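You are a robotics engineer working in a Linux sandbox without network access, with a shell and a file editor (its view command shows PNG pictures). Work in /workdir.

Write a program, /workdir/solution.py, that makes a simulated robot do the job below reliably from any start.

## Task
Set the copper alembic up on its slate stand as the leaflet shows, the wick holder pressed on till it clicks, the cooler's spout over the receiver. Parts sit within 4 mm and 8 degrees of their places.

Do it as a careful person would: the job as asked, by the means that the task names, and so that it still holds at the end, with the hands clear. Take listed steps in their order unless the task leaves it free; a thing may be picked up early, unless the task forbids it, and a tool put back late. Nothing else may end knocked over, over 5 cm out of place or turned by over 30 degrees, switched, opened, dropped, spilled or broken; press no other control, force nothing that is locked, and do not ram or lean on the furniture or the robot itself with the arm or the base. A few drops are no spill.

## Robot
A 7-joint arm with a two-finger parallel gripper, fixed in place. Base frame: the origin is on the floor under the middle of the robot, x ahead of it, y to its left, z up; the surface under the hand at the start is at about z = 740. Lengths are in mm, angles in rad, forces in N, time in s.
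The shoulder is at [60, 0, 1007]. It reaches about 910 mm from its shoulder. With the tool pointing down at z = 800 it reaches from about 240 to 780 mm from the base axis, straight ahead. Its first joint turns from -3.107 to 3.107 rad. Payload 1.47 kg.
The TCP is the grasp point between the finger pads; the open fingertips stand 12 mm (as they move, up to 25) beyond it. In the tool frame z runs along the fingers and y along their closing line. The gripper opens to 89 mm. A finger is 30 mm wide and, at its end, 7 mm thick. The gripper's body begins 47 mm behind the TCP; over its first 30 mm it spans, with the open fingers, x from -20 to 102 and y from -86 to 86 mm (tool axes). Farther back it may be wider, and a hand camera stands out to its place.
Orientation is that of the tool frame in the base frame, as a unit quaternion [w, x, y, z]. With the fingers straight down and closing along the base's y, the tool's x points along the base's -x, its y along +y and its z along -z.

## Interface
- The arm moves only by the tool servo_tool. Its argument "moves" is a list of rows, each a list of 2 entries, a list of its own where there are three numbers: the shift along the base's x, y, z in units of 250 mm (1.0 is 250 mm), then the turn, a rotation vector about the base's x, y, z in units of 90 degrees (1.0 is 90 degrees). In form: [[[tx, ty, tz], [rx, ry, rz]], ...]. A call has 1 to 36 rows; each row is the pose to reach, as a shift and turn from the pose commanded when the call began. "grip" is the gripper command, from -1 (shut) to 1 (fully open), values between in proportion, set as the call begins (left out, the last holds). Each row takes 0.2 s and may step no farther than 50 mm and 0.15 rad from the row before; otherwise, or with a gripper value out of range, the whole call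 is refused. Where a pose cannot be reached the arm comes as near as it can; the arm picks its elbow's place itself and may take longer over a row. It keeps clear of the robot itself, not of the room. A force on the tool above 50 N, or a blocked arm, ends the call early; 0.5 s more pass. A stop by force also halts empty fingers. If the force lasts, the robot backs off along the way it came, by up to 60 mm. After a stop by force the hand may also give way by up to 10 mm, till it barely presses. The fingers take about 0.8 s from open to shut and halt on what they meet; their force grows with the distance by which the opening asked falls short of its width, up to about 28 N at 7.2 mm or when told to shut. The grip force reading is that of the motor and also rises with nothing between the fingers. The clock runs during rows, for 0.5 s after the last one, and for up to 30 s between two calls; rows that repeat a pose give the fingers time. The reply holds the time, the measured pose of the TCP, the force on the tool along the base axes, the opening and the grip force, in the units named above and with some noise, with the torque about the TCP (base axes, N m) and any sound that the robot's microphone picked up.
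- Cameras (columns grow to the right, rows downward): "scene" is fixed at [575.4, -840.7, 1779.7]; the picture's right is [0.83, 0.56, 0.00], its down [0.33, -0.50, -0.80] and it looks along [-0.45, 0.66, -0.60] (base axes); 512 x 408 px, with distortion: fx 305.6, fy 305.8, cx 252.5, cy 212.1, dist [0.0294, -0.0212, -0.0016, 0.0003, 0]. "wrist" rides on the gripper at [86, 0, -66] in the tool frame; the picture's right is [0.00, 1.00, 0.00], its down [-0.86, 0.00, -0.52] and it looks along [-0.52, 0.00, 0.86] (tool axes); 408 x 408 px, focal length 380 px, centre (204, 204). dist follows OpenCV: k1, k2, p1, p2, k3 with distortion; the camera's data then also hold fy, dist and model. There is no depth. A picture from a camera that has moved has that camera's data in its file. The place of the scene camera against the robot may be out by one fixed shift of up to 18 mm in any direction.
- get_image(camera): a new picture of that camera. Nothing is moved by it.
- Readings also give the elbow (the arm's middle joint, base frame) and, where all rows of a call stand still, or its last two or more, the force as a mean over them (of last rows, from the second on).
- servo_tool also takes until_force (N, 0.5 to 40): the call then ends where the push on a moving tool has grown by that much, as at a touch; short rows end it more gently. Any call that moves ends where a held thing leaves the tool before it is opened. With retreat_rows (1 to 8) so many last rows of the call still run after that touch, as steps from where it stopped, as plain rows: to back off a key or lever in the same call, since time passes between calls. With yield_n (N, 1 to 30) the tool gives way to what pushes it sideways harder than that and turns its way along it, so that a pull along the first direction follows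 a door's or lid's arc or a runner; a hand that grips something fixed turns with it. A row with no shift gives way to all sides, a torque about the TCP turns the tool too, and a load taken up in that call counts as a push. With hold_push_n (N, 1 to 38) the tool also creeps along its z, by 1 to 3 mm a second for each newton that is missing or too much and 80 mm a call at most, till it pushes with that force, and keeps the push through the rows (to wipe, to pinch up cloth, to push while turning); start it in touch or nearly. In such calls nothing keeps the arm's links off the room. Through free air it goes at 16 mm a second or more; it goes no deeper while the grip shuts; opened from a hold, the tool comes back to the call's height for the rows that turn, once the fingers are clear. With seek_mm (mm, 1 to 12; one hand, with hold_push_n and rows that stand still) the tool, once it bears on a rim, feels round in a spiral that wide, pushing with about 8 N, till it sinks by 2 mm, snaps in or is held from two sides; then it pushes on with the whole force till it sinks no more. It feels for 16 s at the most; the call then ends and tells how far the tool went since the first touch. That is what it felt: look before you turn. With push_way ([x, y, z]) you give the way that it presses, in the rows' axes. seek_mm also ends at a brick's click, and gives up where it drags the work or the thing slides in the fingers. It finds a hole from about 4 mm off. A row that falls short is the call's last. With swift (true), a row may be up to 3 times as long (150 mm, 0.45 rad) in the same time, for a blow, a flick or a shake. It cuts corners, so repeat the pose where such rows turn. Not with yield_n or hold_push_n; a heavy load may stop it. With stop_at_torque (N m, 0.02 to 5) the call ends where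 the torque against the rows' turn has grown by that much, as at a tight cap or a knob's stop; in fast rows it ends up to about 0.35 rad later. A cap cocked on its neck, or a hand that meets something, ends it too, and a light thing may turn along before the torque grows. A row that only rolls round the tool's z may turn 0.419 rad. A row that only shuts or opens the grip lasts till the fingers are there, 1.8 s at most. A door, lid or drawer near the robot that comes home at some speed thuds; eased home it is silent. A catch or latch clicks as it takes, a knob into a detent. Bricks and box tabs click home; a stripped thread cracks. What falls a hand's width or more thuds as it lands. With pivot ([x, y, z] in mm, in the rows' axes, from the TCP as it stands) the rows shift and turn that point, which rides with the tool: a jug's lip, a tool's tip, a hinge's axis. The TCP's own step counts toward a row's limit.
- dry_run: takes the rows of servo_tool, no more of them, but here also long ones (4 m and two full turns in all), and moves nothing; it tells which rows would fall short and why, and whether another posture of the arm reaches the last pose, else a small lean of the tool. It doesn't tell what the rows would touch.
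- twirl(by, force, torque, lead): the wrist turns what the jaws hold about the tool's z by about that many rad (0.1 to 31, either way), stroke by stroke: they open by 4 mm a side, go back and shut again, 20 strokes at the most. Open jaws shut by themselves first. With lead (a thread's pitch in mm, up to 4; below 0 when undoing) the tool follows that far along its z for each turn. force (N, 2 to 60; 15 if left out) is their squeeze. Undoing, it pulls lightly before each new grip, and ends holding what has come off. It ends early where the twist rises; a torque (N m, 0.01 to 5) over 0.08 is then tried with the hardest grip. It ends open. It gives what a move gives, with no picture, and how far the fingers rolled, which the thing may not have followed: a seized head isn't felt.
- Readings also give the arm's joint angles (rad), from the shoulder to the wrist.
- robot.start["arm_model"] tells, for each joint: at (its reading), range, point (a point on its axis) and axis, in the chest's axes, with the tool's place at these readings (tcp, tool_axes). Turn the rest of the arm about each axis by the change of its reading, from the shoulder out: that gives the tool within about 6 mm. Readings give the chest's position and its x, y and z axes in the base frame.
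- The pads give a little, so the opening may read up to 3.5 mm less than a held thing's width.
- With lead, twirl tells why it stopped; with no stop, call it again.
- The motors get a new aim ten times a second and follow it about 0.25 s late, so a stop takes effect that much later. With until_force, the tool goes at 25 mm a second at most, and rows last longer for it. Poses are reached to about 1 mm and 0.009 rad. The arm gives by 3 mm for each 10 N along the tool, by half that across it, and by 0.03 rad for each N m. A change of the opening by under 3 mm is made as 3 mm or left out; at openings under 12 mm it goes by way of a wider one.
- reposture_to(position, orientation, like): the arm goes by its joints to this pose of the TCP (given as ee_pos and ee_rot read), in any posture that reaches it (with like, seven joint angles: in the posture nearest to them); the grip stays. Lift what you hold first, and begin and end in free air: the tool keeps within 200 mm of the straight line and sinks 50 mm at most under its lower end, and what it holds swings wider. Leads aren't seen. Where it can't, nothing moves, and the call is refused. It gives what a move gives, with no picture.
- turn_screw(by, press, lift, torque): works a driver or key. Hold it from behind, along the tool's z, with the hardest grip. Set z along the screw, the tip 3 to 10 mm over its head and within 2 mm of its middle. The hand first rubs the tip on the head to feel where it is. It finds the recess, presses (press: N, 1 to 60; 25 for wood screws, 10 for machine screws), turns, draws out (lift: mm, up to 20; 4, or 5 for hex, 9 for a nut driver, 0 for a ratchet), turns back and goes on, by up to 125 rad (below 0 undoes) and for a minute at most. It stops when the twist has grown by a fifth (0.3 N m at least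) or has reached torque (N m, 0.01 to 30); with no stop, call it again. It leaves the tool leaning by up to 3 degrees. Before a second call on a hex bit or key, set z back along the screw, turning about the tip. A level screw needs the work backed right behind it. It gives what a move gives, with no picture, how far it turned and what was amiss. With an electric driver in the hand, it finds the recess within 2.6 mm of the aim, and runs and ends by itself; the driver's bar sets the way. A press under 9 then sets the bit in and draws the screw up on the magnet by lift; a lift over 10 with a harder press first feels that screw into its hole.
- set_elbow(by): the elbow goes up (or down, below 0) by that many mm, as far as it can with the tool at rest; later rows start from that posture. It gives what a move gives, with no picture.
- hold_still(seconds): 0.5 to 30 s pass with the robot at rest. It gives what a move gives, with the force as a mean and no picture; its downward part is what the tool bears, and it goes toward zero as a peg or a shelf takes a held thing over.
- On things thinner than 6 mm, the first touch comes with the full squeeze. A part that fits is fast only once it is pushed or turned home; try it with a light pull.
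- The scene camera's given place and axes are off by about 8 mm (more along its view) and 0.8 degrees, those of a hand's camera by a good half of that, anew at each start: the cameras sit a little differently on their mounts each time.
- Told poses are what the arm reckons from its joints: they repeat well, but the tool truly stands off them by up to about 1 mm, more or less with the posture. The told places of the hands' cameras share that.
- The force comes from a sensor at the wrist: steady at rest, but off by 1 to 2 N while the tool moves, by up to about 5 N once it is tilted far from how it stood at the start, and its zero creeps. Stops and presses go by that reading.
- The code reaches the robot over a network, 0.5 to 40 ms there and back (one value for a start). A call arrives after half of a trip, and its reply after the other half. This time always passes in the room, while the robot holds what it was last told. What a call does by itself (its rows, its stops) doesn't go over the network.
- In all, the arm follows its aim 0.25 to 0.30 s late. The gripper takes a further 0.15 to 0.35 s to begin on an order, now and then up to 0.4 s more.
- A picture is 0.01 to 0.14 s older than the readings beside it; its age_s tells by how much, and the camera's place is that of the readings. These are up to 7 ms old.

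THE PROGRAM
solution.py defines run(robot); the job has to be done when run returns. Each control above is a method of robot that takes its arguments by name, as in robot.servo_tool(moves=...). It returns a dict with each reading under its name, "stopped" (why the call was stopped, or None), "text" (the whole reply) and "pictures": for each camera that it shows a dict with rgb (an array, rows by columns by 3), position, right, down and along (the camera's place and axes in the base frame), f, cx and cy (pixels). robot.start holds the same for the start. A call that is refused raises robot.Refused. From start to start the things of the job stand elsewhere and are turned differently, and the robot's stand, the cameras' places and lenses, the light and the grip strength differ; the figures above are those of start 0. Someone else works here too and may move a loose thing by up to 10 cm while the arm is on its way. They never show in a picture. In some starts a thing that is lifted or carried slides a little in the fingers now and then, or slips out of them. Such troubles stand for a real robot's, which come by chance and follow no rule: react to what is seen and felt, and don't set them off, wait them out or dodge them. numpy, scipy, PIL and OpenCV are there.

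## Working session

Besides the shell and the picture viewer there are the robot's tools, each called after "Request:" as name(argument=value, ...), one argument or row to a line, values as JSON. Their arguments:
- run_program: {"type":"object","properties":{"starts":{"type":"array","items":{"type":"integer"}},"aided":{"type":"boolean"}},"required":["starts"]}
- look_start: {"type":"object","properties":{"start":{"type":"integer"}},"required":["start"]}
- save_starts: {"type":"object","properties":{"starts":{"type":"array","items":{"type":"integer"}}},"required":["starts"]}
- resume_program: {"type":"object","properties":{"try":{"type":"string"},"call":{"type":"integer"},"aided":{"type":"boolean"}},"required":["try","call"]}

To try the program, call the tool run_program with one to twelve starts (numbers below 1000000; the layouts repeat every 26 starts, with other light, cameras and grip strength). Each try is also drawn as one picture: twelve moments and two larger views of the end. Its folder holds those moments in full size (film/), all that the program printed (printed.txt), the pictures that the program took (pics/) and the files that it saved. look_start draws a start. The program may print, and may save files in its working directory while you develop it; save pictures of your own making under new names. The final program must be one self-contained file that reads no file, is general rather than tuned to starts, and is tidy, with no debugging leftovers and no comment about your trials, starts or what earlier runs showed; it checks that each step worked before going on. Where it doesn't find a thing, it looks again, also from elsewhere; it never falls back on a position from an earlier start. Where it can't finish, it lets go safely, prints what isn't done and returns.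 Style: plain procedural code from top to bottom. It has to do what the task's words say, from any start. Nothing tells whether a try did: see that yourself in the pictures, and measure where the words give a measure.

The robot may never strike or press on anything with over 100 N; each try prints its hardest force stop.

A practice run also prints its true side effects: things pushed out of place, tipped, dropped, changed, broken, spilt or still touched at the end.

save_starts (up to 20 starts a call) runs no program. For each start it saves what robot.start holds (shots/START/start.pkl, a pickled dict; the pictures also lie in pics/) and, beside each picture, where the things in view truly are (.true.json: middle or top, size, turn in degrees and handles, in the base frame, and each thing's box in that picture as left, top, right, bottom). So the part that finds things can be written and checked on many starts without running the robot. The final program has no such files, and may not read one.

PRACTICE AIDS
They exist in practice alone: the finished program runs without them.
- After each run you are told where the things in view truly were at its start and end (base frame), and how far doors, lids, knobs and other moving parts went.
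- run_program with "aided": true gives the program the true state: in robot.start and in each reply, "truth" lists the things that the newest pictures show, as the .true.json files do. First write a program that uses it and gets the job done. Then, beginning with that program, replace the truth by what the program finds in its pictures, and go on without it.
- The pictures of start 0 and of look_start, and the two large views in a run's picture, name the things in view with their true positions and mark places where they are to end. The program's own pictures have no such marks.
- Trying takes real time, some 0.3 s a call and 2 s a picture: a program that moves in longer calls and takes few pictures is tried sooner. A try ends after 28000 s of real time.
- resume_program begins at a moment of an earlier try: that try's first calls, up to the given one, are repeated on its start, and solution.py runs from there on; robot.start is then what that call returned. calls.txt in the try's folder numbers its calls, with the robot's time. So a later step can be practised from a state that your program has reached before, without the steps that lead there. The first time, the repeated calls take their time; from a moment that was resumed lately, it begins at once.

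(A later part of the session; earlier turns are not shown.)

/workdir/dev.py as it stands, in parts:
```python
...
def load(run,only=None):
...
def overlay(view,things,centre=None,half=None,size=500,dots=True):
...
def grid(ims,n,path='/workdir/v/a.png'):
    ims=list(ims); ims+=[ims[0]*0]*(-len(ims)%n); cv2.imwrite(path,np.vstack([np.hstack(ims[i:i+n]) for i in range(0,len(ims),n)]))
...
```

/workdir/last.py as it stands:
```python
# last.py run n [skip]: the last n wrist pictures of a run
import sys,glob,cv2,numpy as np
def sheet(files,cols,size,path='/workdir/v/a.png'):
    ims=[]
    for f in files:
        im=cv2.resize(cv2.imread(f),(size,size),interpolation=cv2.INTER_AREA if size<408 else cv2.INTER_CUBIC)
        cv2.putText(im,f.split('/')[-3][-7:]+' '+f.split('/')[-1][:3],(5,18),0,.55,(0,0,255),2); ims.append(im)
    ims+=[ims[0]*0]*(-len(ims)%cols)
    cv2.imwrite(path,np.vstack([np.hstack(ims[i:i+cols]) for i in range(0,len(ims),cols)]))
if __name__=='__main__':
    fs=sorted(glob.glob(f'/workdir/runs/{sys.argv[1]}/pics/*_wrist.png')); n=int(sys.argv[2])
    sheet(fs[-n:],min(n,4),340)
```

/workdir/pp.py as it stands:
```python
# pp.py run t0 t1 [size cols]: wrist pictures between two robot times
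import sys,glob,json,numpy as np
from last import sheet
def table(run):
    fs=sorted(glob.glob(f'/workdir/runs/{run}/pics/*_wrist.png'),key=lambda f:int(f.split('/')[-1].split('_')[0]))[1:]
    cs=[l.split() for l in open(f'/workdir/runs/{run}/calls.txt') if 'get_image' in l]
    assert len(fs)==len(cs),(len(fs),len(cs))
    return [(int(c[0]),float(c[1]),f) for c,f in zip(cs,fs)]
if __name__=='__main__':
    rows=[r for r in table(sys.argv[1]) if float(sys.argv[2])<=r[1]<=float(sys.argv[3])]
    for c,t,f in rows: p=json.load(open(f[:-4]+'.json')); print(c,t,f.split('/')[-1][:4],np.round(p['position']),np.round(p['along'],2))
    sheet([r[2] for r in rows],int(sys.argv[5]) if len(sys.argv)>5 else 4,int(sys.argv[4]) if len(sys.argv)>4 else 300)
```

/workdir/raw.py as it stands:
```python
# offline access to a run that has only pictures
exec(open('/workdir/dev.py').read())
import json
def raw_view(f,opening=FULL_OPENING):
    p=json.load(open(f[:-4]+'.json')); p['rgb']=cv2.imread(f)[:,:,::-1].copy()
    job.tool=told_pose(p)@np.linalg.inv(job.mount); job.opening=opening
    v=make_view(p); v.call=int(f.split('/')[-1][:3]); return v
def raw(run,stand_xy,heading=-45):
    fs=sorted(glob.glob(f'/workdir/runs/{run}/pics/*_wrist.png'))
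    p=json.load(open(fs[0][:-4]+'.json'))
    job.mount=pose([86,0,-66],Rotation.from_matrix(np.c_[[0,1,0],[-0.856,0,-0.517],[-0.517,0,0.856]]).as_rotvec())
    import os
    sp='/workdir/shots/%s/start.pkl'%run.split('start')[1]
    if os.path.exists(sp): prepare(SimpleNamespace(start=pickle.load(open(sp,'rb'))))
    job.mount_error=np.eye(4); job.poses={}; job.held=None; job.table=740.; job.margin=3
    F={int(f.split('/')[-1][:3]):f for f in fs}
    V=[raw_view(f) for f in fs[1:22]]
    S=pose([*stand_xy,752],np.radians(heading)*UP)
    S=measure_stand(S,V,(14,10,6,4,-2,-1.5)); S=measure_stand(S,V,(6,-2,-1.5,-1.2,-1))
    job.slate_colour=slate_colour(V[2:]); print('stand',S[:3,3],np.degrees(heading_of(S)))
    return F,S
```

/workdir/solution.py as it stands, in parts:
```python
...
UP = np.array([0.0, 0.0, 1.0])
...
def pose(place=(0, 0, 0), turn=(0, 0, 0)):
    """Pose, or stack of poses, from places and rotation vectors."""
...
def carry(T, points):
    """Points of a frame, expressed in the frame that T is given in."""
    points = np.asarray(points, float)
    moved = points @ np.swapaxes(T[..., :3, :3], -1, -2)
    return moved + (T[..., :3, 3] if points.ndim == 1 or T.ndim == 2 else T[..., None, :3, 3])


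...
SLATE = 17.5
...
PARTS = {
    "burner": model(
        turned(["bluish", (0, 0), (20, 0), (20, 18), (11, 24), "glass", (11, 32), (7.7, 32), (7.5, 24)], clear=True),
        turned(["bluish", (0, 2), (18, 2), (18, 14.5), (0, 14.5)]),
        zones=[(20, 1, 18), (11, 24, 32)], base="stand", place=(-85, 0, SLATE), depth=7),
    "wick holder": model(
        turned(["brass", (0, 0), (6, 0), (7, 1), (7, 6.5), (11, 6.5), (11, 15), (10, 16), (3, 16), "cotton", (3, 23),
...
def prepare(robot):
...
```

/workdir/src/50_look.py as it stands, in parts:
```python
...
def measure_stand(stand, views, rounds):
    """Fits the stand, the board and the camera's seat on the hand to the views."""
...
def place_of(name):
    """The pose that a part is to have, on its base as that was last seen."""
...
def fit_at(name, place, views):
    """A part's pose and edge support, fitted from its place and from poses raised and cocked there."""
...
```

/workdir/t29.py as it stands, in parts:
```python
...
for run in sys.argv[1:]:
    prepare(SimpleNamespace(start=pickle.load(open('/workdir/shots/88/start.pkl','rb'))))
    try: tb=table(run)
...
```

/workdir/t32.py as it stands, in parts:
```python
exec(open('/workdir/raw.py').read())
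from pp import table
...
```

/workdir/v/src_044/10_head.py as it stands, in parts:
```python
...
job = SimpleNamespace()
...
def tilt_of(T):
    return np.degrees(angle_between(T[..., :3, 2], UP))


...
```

Request:
resume_program(
  try="045_start101",
  call=345,
)

```text
start 101: the program ran to its end; ended at 568 s after 0 calls; force stops 0; side effects: alembic receiver is still touched; picture: runs/047_start101/film.png
truly, at the start (base frame, mm): glass spirit burner middle [403.0, 258.0, 763.0], turned 111.0 degrees; slotted iron stove middle [363.0, 352.0, 784.0], turned -104.0 degrees; round copper boiler middle [288.0, 457.0, 793.0], turned -19.0 degrees; copper herb column middle [466.0, 494.0, 781.0], turned 50.0 degrees; packed herb insert middle [488.0, 613.0, 771.0], turned -70.0 degrees; copper onion dome middle [367.0, 573.0, 785.0], turned -1.0 degrees; blue banded receiver middle [658.0, -51.0, 757.0], turned 132.0 degrees; spouted copper cooler middle [794.0, 147.0, 789.0], turned 18.0 degrees; copper cooling coil middle [760.0, 28.0, 804.0], turned -70.0 degrees; swan neck pipe middle [650.0, 375.0, 817.0], turned -45.0 degrees; slate alembic stand middle [580.0, 311.0, 801.0], turned -45.0 degrees; alembic parts board middle [573.0, 304.0, 789.0], turned -45.0 degrees
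truly, at the end (base frame, mm): slotted iron stove middle [520.0, 372.0, 802.0], turned -104.0 degrees; round copper boiler middle [520.0, 372.0, 869.0], turned -39.0 degrees; copper herb column middle [520.0, 372.0, 929.0], turned 35.0 degrees; copper onion dome middle [519.0, 372.0, 982.0], turned -32.0 degrees; blue banded receiver middle [655.0, -54.0, 838.0], turned 133.0 degrees; spouted copper cooler middle [794.0, 147.0, 789.0], turned 18.0 degrees; copper cooling coil middle [760.0, 28.0, 804.0], turned -70.0 degrees; swan neck pipe middle [650.0, 375.0, 817.0], turned -45.0 degrees; slate alembic stand middle [580.0, 311.0, 801.0], turned -45.0 degrees; alembic parts board middle [573.0, 304.0, 789.0], turned -45.0 degrees
clock: 567.7
ee_pos: [639.0, -68.2, 855.7]
ee_rot: [-0.179, 0.811, 0.317, 0.459]
wrist_force: [0.0, 0.1, -0.4]
moment: [0.0, 0.01, 0.02]
opening: 36.0
grasp_force: 28.1
joint angles: [-0.475, 0.417, 0.129, 2.075, 1.532, 0.829, -2.356]
elbow: [211.2, -69.9, 1254.0]
chest position: [-0.0, 0.0, 1006.8]
chest axes: [[1.0, 0.0, 0.0], [0.0, 1.0, 0.0], [0.0, 0.0, 1.0]]
```

```bash
cd /workdir; cp v/sol_044.py solution.py
```

```text
(no output)
```

```bash
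cd /workdir; cat > t33.py <<'EOF'
exec(open('/workdir/raw.py').read())
from pp import table
stands={98:(509,311),99:(544,276),100:(580,382),101:(580,311),102:(474,347),103:(509,311),104:(403,347),105:(544,347),106:(438,382),107:(509,311),108:(474,276),109:(368,382)}
prepare(SimpleNamespace(start=pickle.load(open('/workdir/shots/88/start.pkl','rb'))))
ims=[]
for s,xy in stands.items():
    S=pose([*xy,752],np.radians(-45)*UP); tb=table(f'045_start{s}')
    P=[json.load(open(f[:-4]+'.json')) for c,t,f in tb]
    for name,z,half in (('wick holder',SLATE+25.5+1.6*11.5,45),('herb insert',SLATE+58+72+22+1.6*26,45)):
        p=carry(S,[-85,0,z]); d=150+PARTS[name].size
        miss=np.array([np.linalg.norm(np.array(k['position'])+d*np.array(k['along'])-p) for k in P])
        hit=np.flatnonzero(miss<9)
        i=hit[-1] if name=='wick holder' else hit[min(1,len(hit)-1)]
        im=cv2.imread(tb[i][2])[84:324,84:324]; im=cv2.resize(((im/255.)**0.8*255).astype('u1'),(260,260),interpolation=cv2.INTER_CUBIC)
        cv2.putText(im,f'{s} {name}',(3,14),0,.5,(0,255,255),1); ims.append(im)
grid(ims,6)
ends={98:[(449,371),(449,371),(449,370),(449,370),(584,237),(542,279),(495,324)],99:[(484,336),(484,337),(484,337),(484,337),(619,202),(577,245),(531,291)],
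100:[(519,443),(519,443),(518,442),(519,442),(654,307),(612,350),(566,397)],102:[(413,407),(414,407),(414,407),(414,407),(547,272),(506,315),(460,361)],
103:[(449,371),(449,371),(449,371),(450,370),(584,237),(542,280),(496,325)],104:[(342,407),(341,407),(341,408),(340,408),(477,273),(433,316),(387,363)],
105:[(484,406),(485,407),(486,407),(485,407),(619,273),(577,315),(531,361)],106:[(378,442),(378,442),(378,442),(377,442),(512,308),(470,350),(423,396)],
107:[(449,371),(448,372),(448,372),(448,371),(583,237),(540,280),(495,326)],108:[(413,335),(413,336),(413,336),(413,336),(548,201),(505,245),(460,290)],
109:[(307,442),(307,442),(306,442),(307,442),(442,308),(400,350),(353,395)]}
for s,e in ends.items():
    S=pose([*stands[s],752],np.radians(-45)*UP); want=carry(S,np.c_[[-85]*4+[105,45,-20],[0]*7,[0]*7])[:,:2]
    print(s,np.linalg.norm(want-e,axis=1).round(1))
EOF
OMP_NUM_THREADS=1 python3 t33.py; cmp solution.py v/sol_044.py && cmp solution.py runs/045_start98/solution.py && echo "solution.py is the tested file"; grep -n -i -E "note\(|open\(|pickle|truth|start [0-9]|trial" solution.py
```

```text
98 [0.1 0.1 1.1 1.1 0.8 1.2 1.2]
99 [0.1 0.9 0.9 0.9 0.8 1.4 1.4]
100 [1.3 1.3 1.9 0.9 0.8 0.3 0.9]
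102 [0.9 0.1 0.1 0.1 1.5 0.3 0.2]
103 [0.1 0.1 0.1 1.6 0.8 1.4 1.2]
104 [0.9 1.9 2.1 3.  0.3 2.  2.6]
105 [1.1 1.1 2.1 1.1 0.8 1.2 1.2]
106 [0.1 0.1 0.1 0.9 0.3 0.3 0.9]
107 [0.1 1.3 1.3 0.9 0.3 1.2 0.9]
108 [1.4 0.9 0.9 0.9 0.8 1.2 0.2]
109 [0.9 0.9 1.9 0.9 0.3 0.3 1.4]
solution.py is the tested file
```

View /workdir/v/a.png

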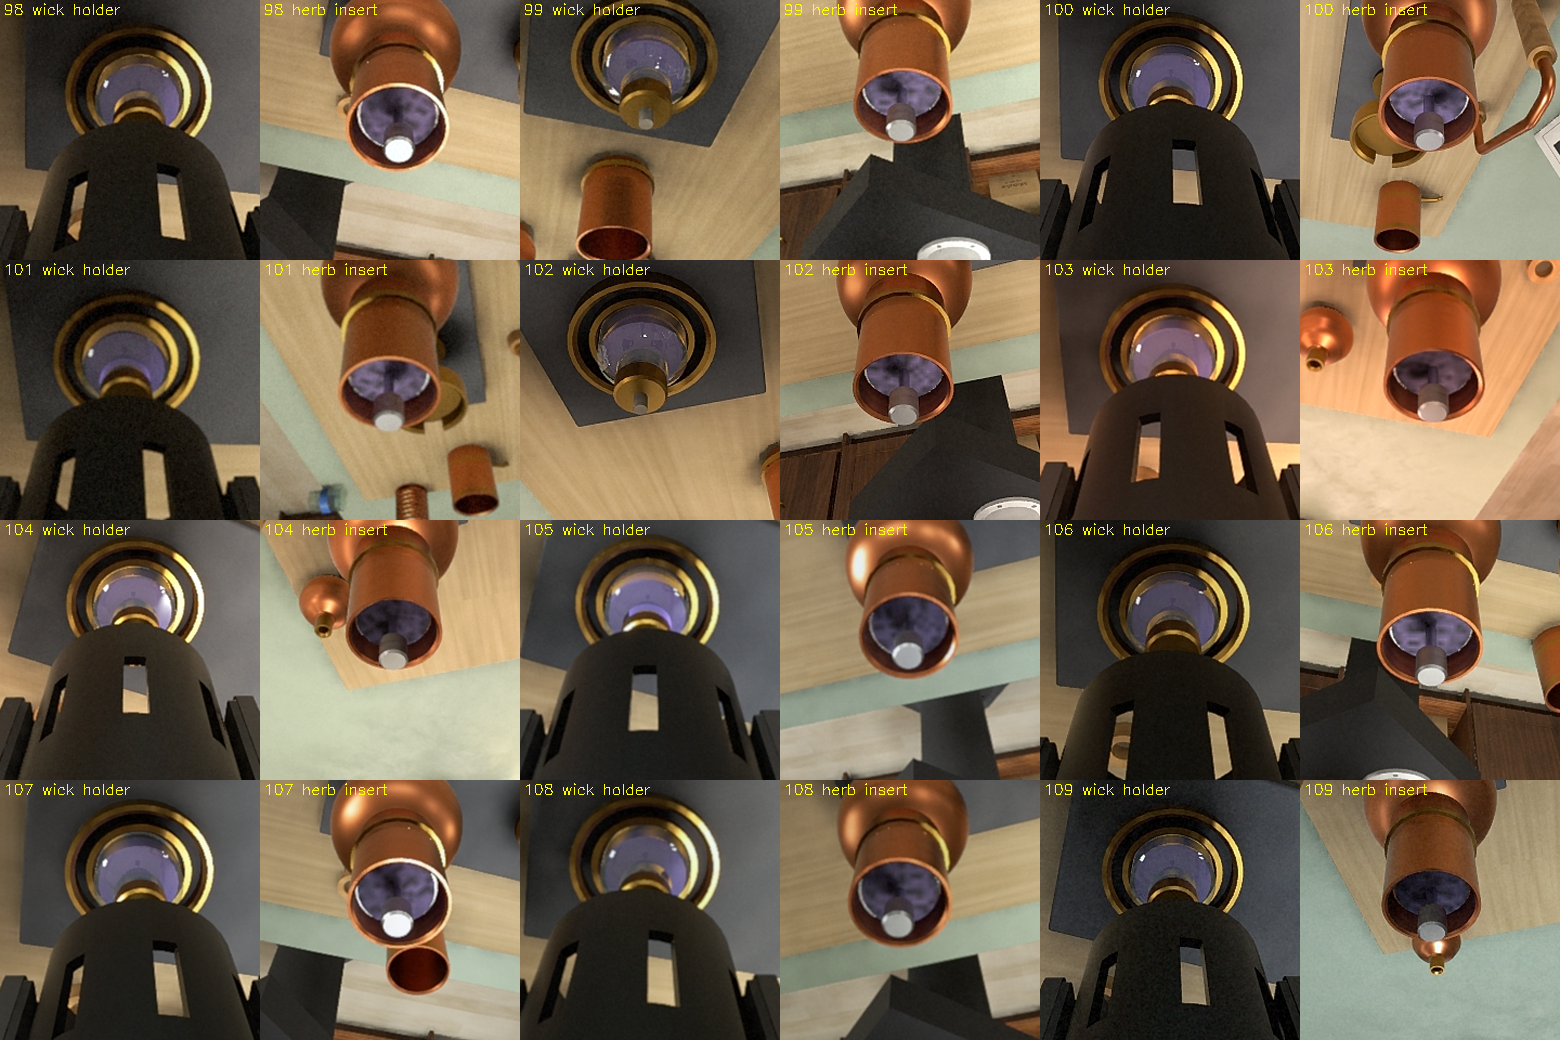

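```bash
cd /workdir; cat > t34.py <<'EOF'
exec(open('/workdir/raw.py').read())
from pp import table
stands={98:(509,311),99:(544,276),100:(580,382),101:(580,311),102:(474,347),103:(509,311),104:(403,347),105:(544,347),106:(438,382),107:(509,311),108:(474,276),109:(368,382)}
ims=[]
for s,xy in stands.items():
    prepare(SimpleNamespace(start=pickle.load(open('/workdir/shots/88/start.pkl','rb'))))
    S=pose([*xy,752],np.radians(-45)*UP); tb=table(f'045_start{s}')
    V=[raw_view(f) for c,t,f in tb[2:21]]
    S=measure_stand(S,V,(14,10,6,4,-2,-1.5))
    for k in range(3): S=measure_stand(S,V,(6,-2,-1.5,-1.2,-1))
    P=[json.load(open(f[:-4]+'.json')) for c,t,f in tb]
    name='wick holder'; p=carry(S,[-85,0,SLATE+25.5+1.6*11.5]); d=150+PARTS[name].size
    miss=np.array([np.linalg.norm(np.array(k['position'])+d*np.array(k['along'])-p) for k in P])
    i=[i for i in range(1,len(P)) if miss[i]<5 and miss[i-1]<5 and abs(P[i]['along'][2])<0.8][-1]
    views=[raw_view(tb[j][2]) for j in (i-1,i)]
    B=fit_at('burner',place_of('burner'),views)[0]; job.poses['burner']=place_of('burner')
    place=place_of(name); T,sup=fit_at(name,place,views)
    print(s,'holder off',carry(np.linalg.inv(place),T[:3,3]).round(1),'tilt',round(float(tilt_of(T)),1),'support',round(sup,2),flush=True)
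    im=overlay(views[1],[],carry(place,[0,0,0]),42,300); cv2.putText(im,str(s),(3,14),0,.5,(0,255,255),1); ims.append(im)
grid(ims,4)
EOF
OMP_NUM_THREADS=1 python3 t34.py
```

```text
98 holder off [-0.1  0.8  0. ] tilt 0.3 support 0.46
99 holder off [ 0.  -0.8  0.2] tilt 0.1 support 0.45
100 holder off [0.1 0.8 0.7] tilt 0.2 support 0.48
101 holder off [0.1 0.4 0.6] tilt 0.1 support 0.42
102 holder off [ 0.1 -0.1  0.4] tilt 0.1 support 0.47
103 holder off [-0.2  0.6  0.9] tilt 0.1 support 0.43
104 holder off [-0.2  0.8  0.5] tilt 0.1 support 0.44
105 holder off [-0.4 -0.1  0.5] tilt 0.2 support 0.44
106 holder off [-0.7  1.   0.4] tilt 0.1 support 0.44
107 holder off [ 0.  -0.4  0.3] tilt 0.3 support 0.45
108 holder off [-0.1  0.4 -0.1] tilt 0.1 support 0.43
109 holder off [0.1 0.8 0.4] tilt 0.3 support 0.47
```

View /workdir/v/a.png

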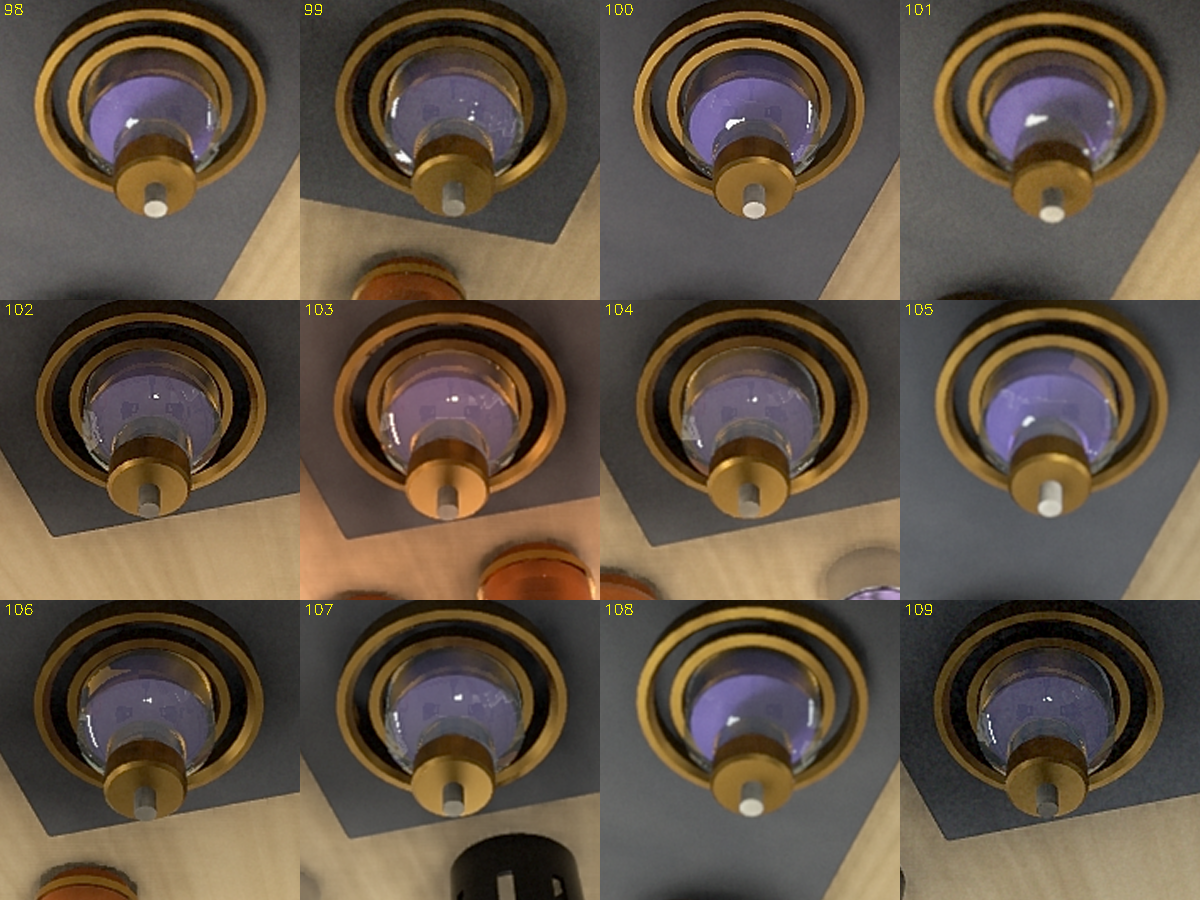

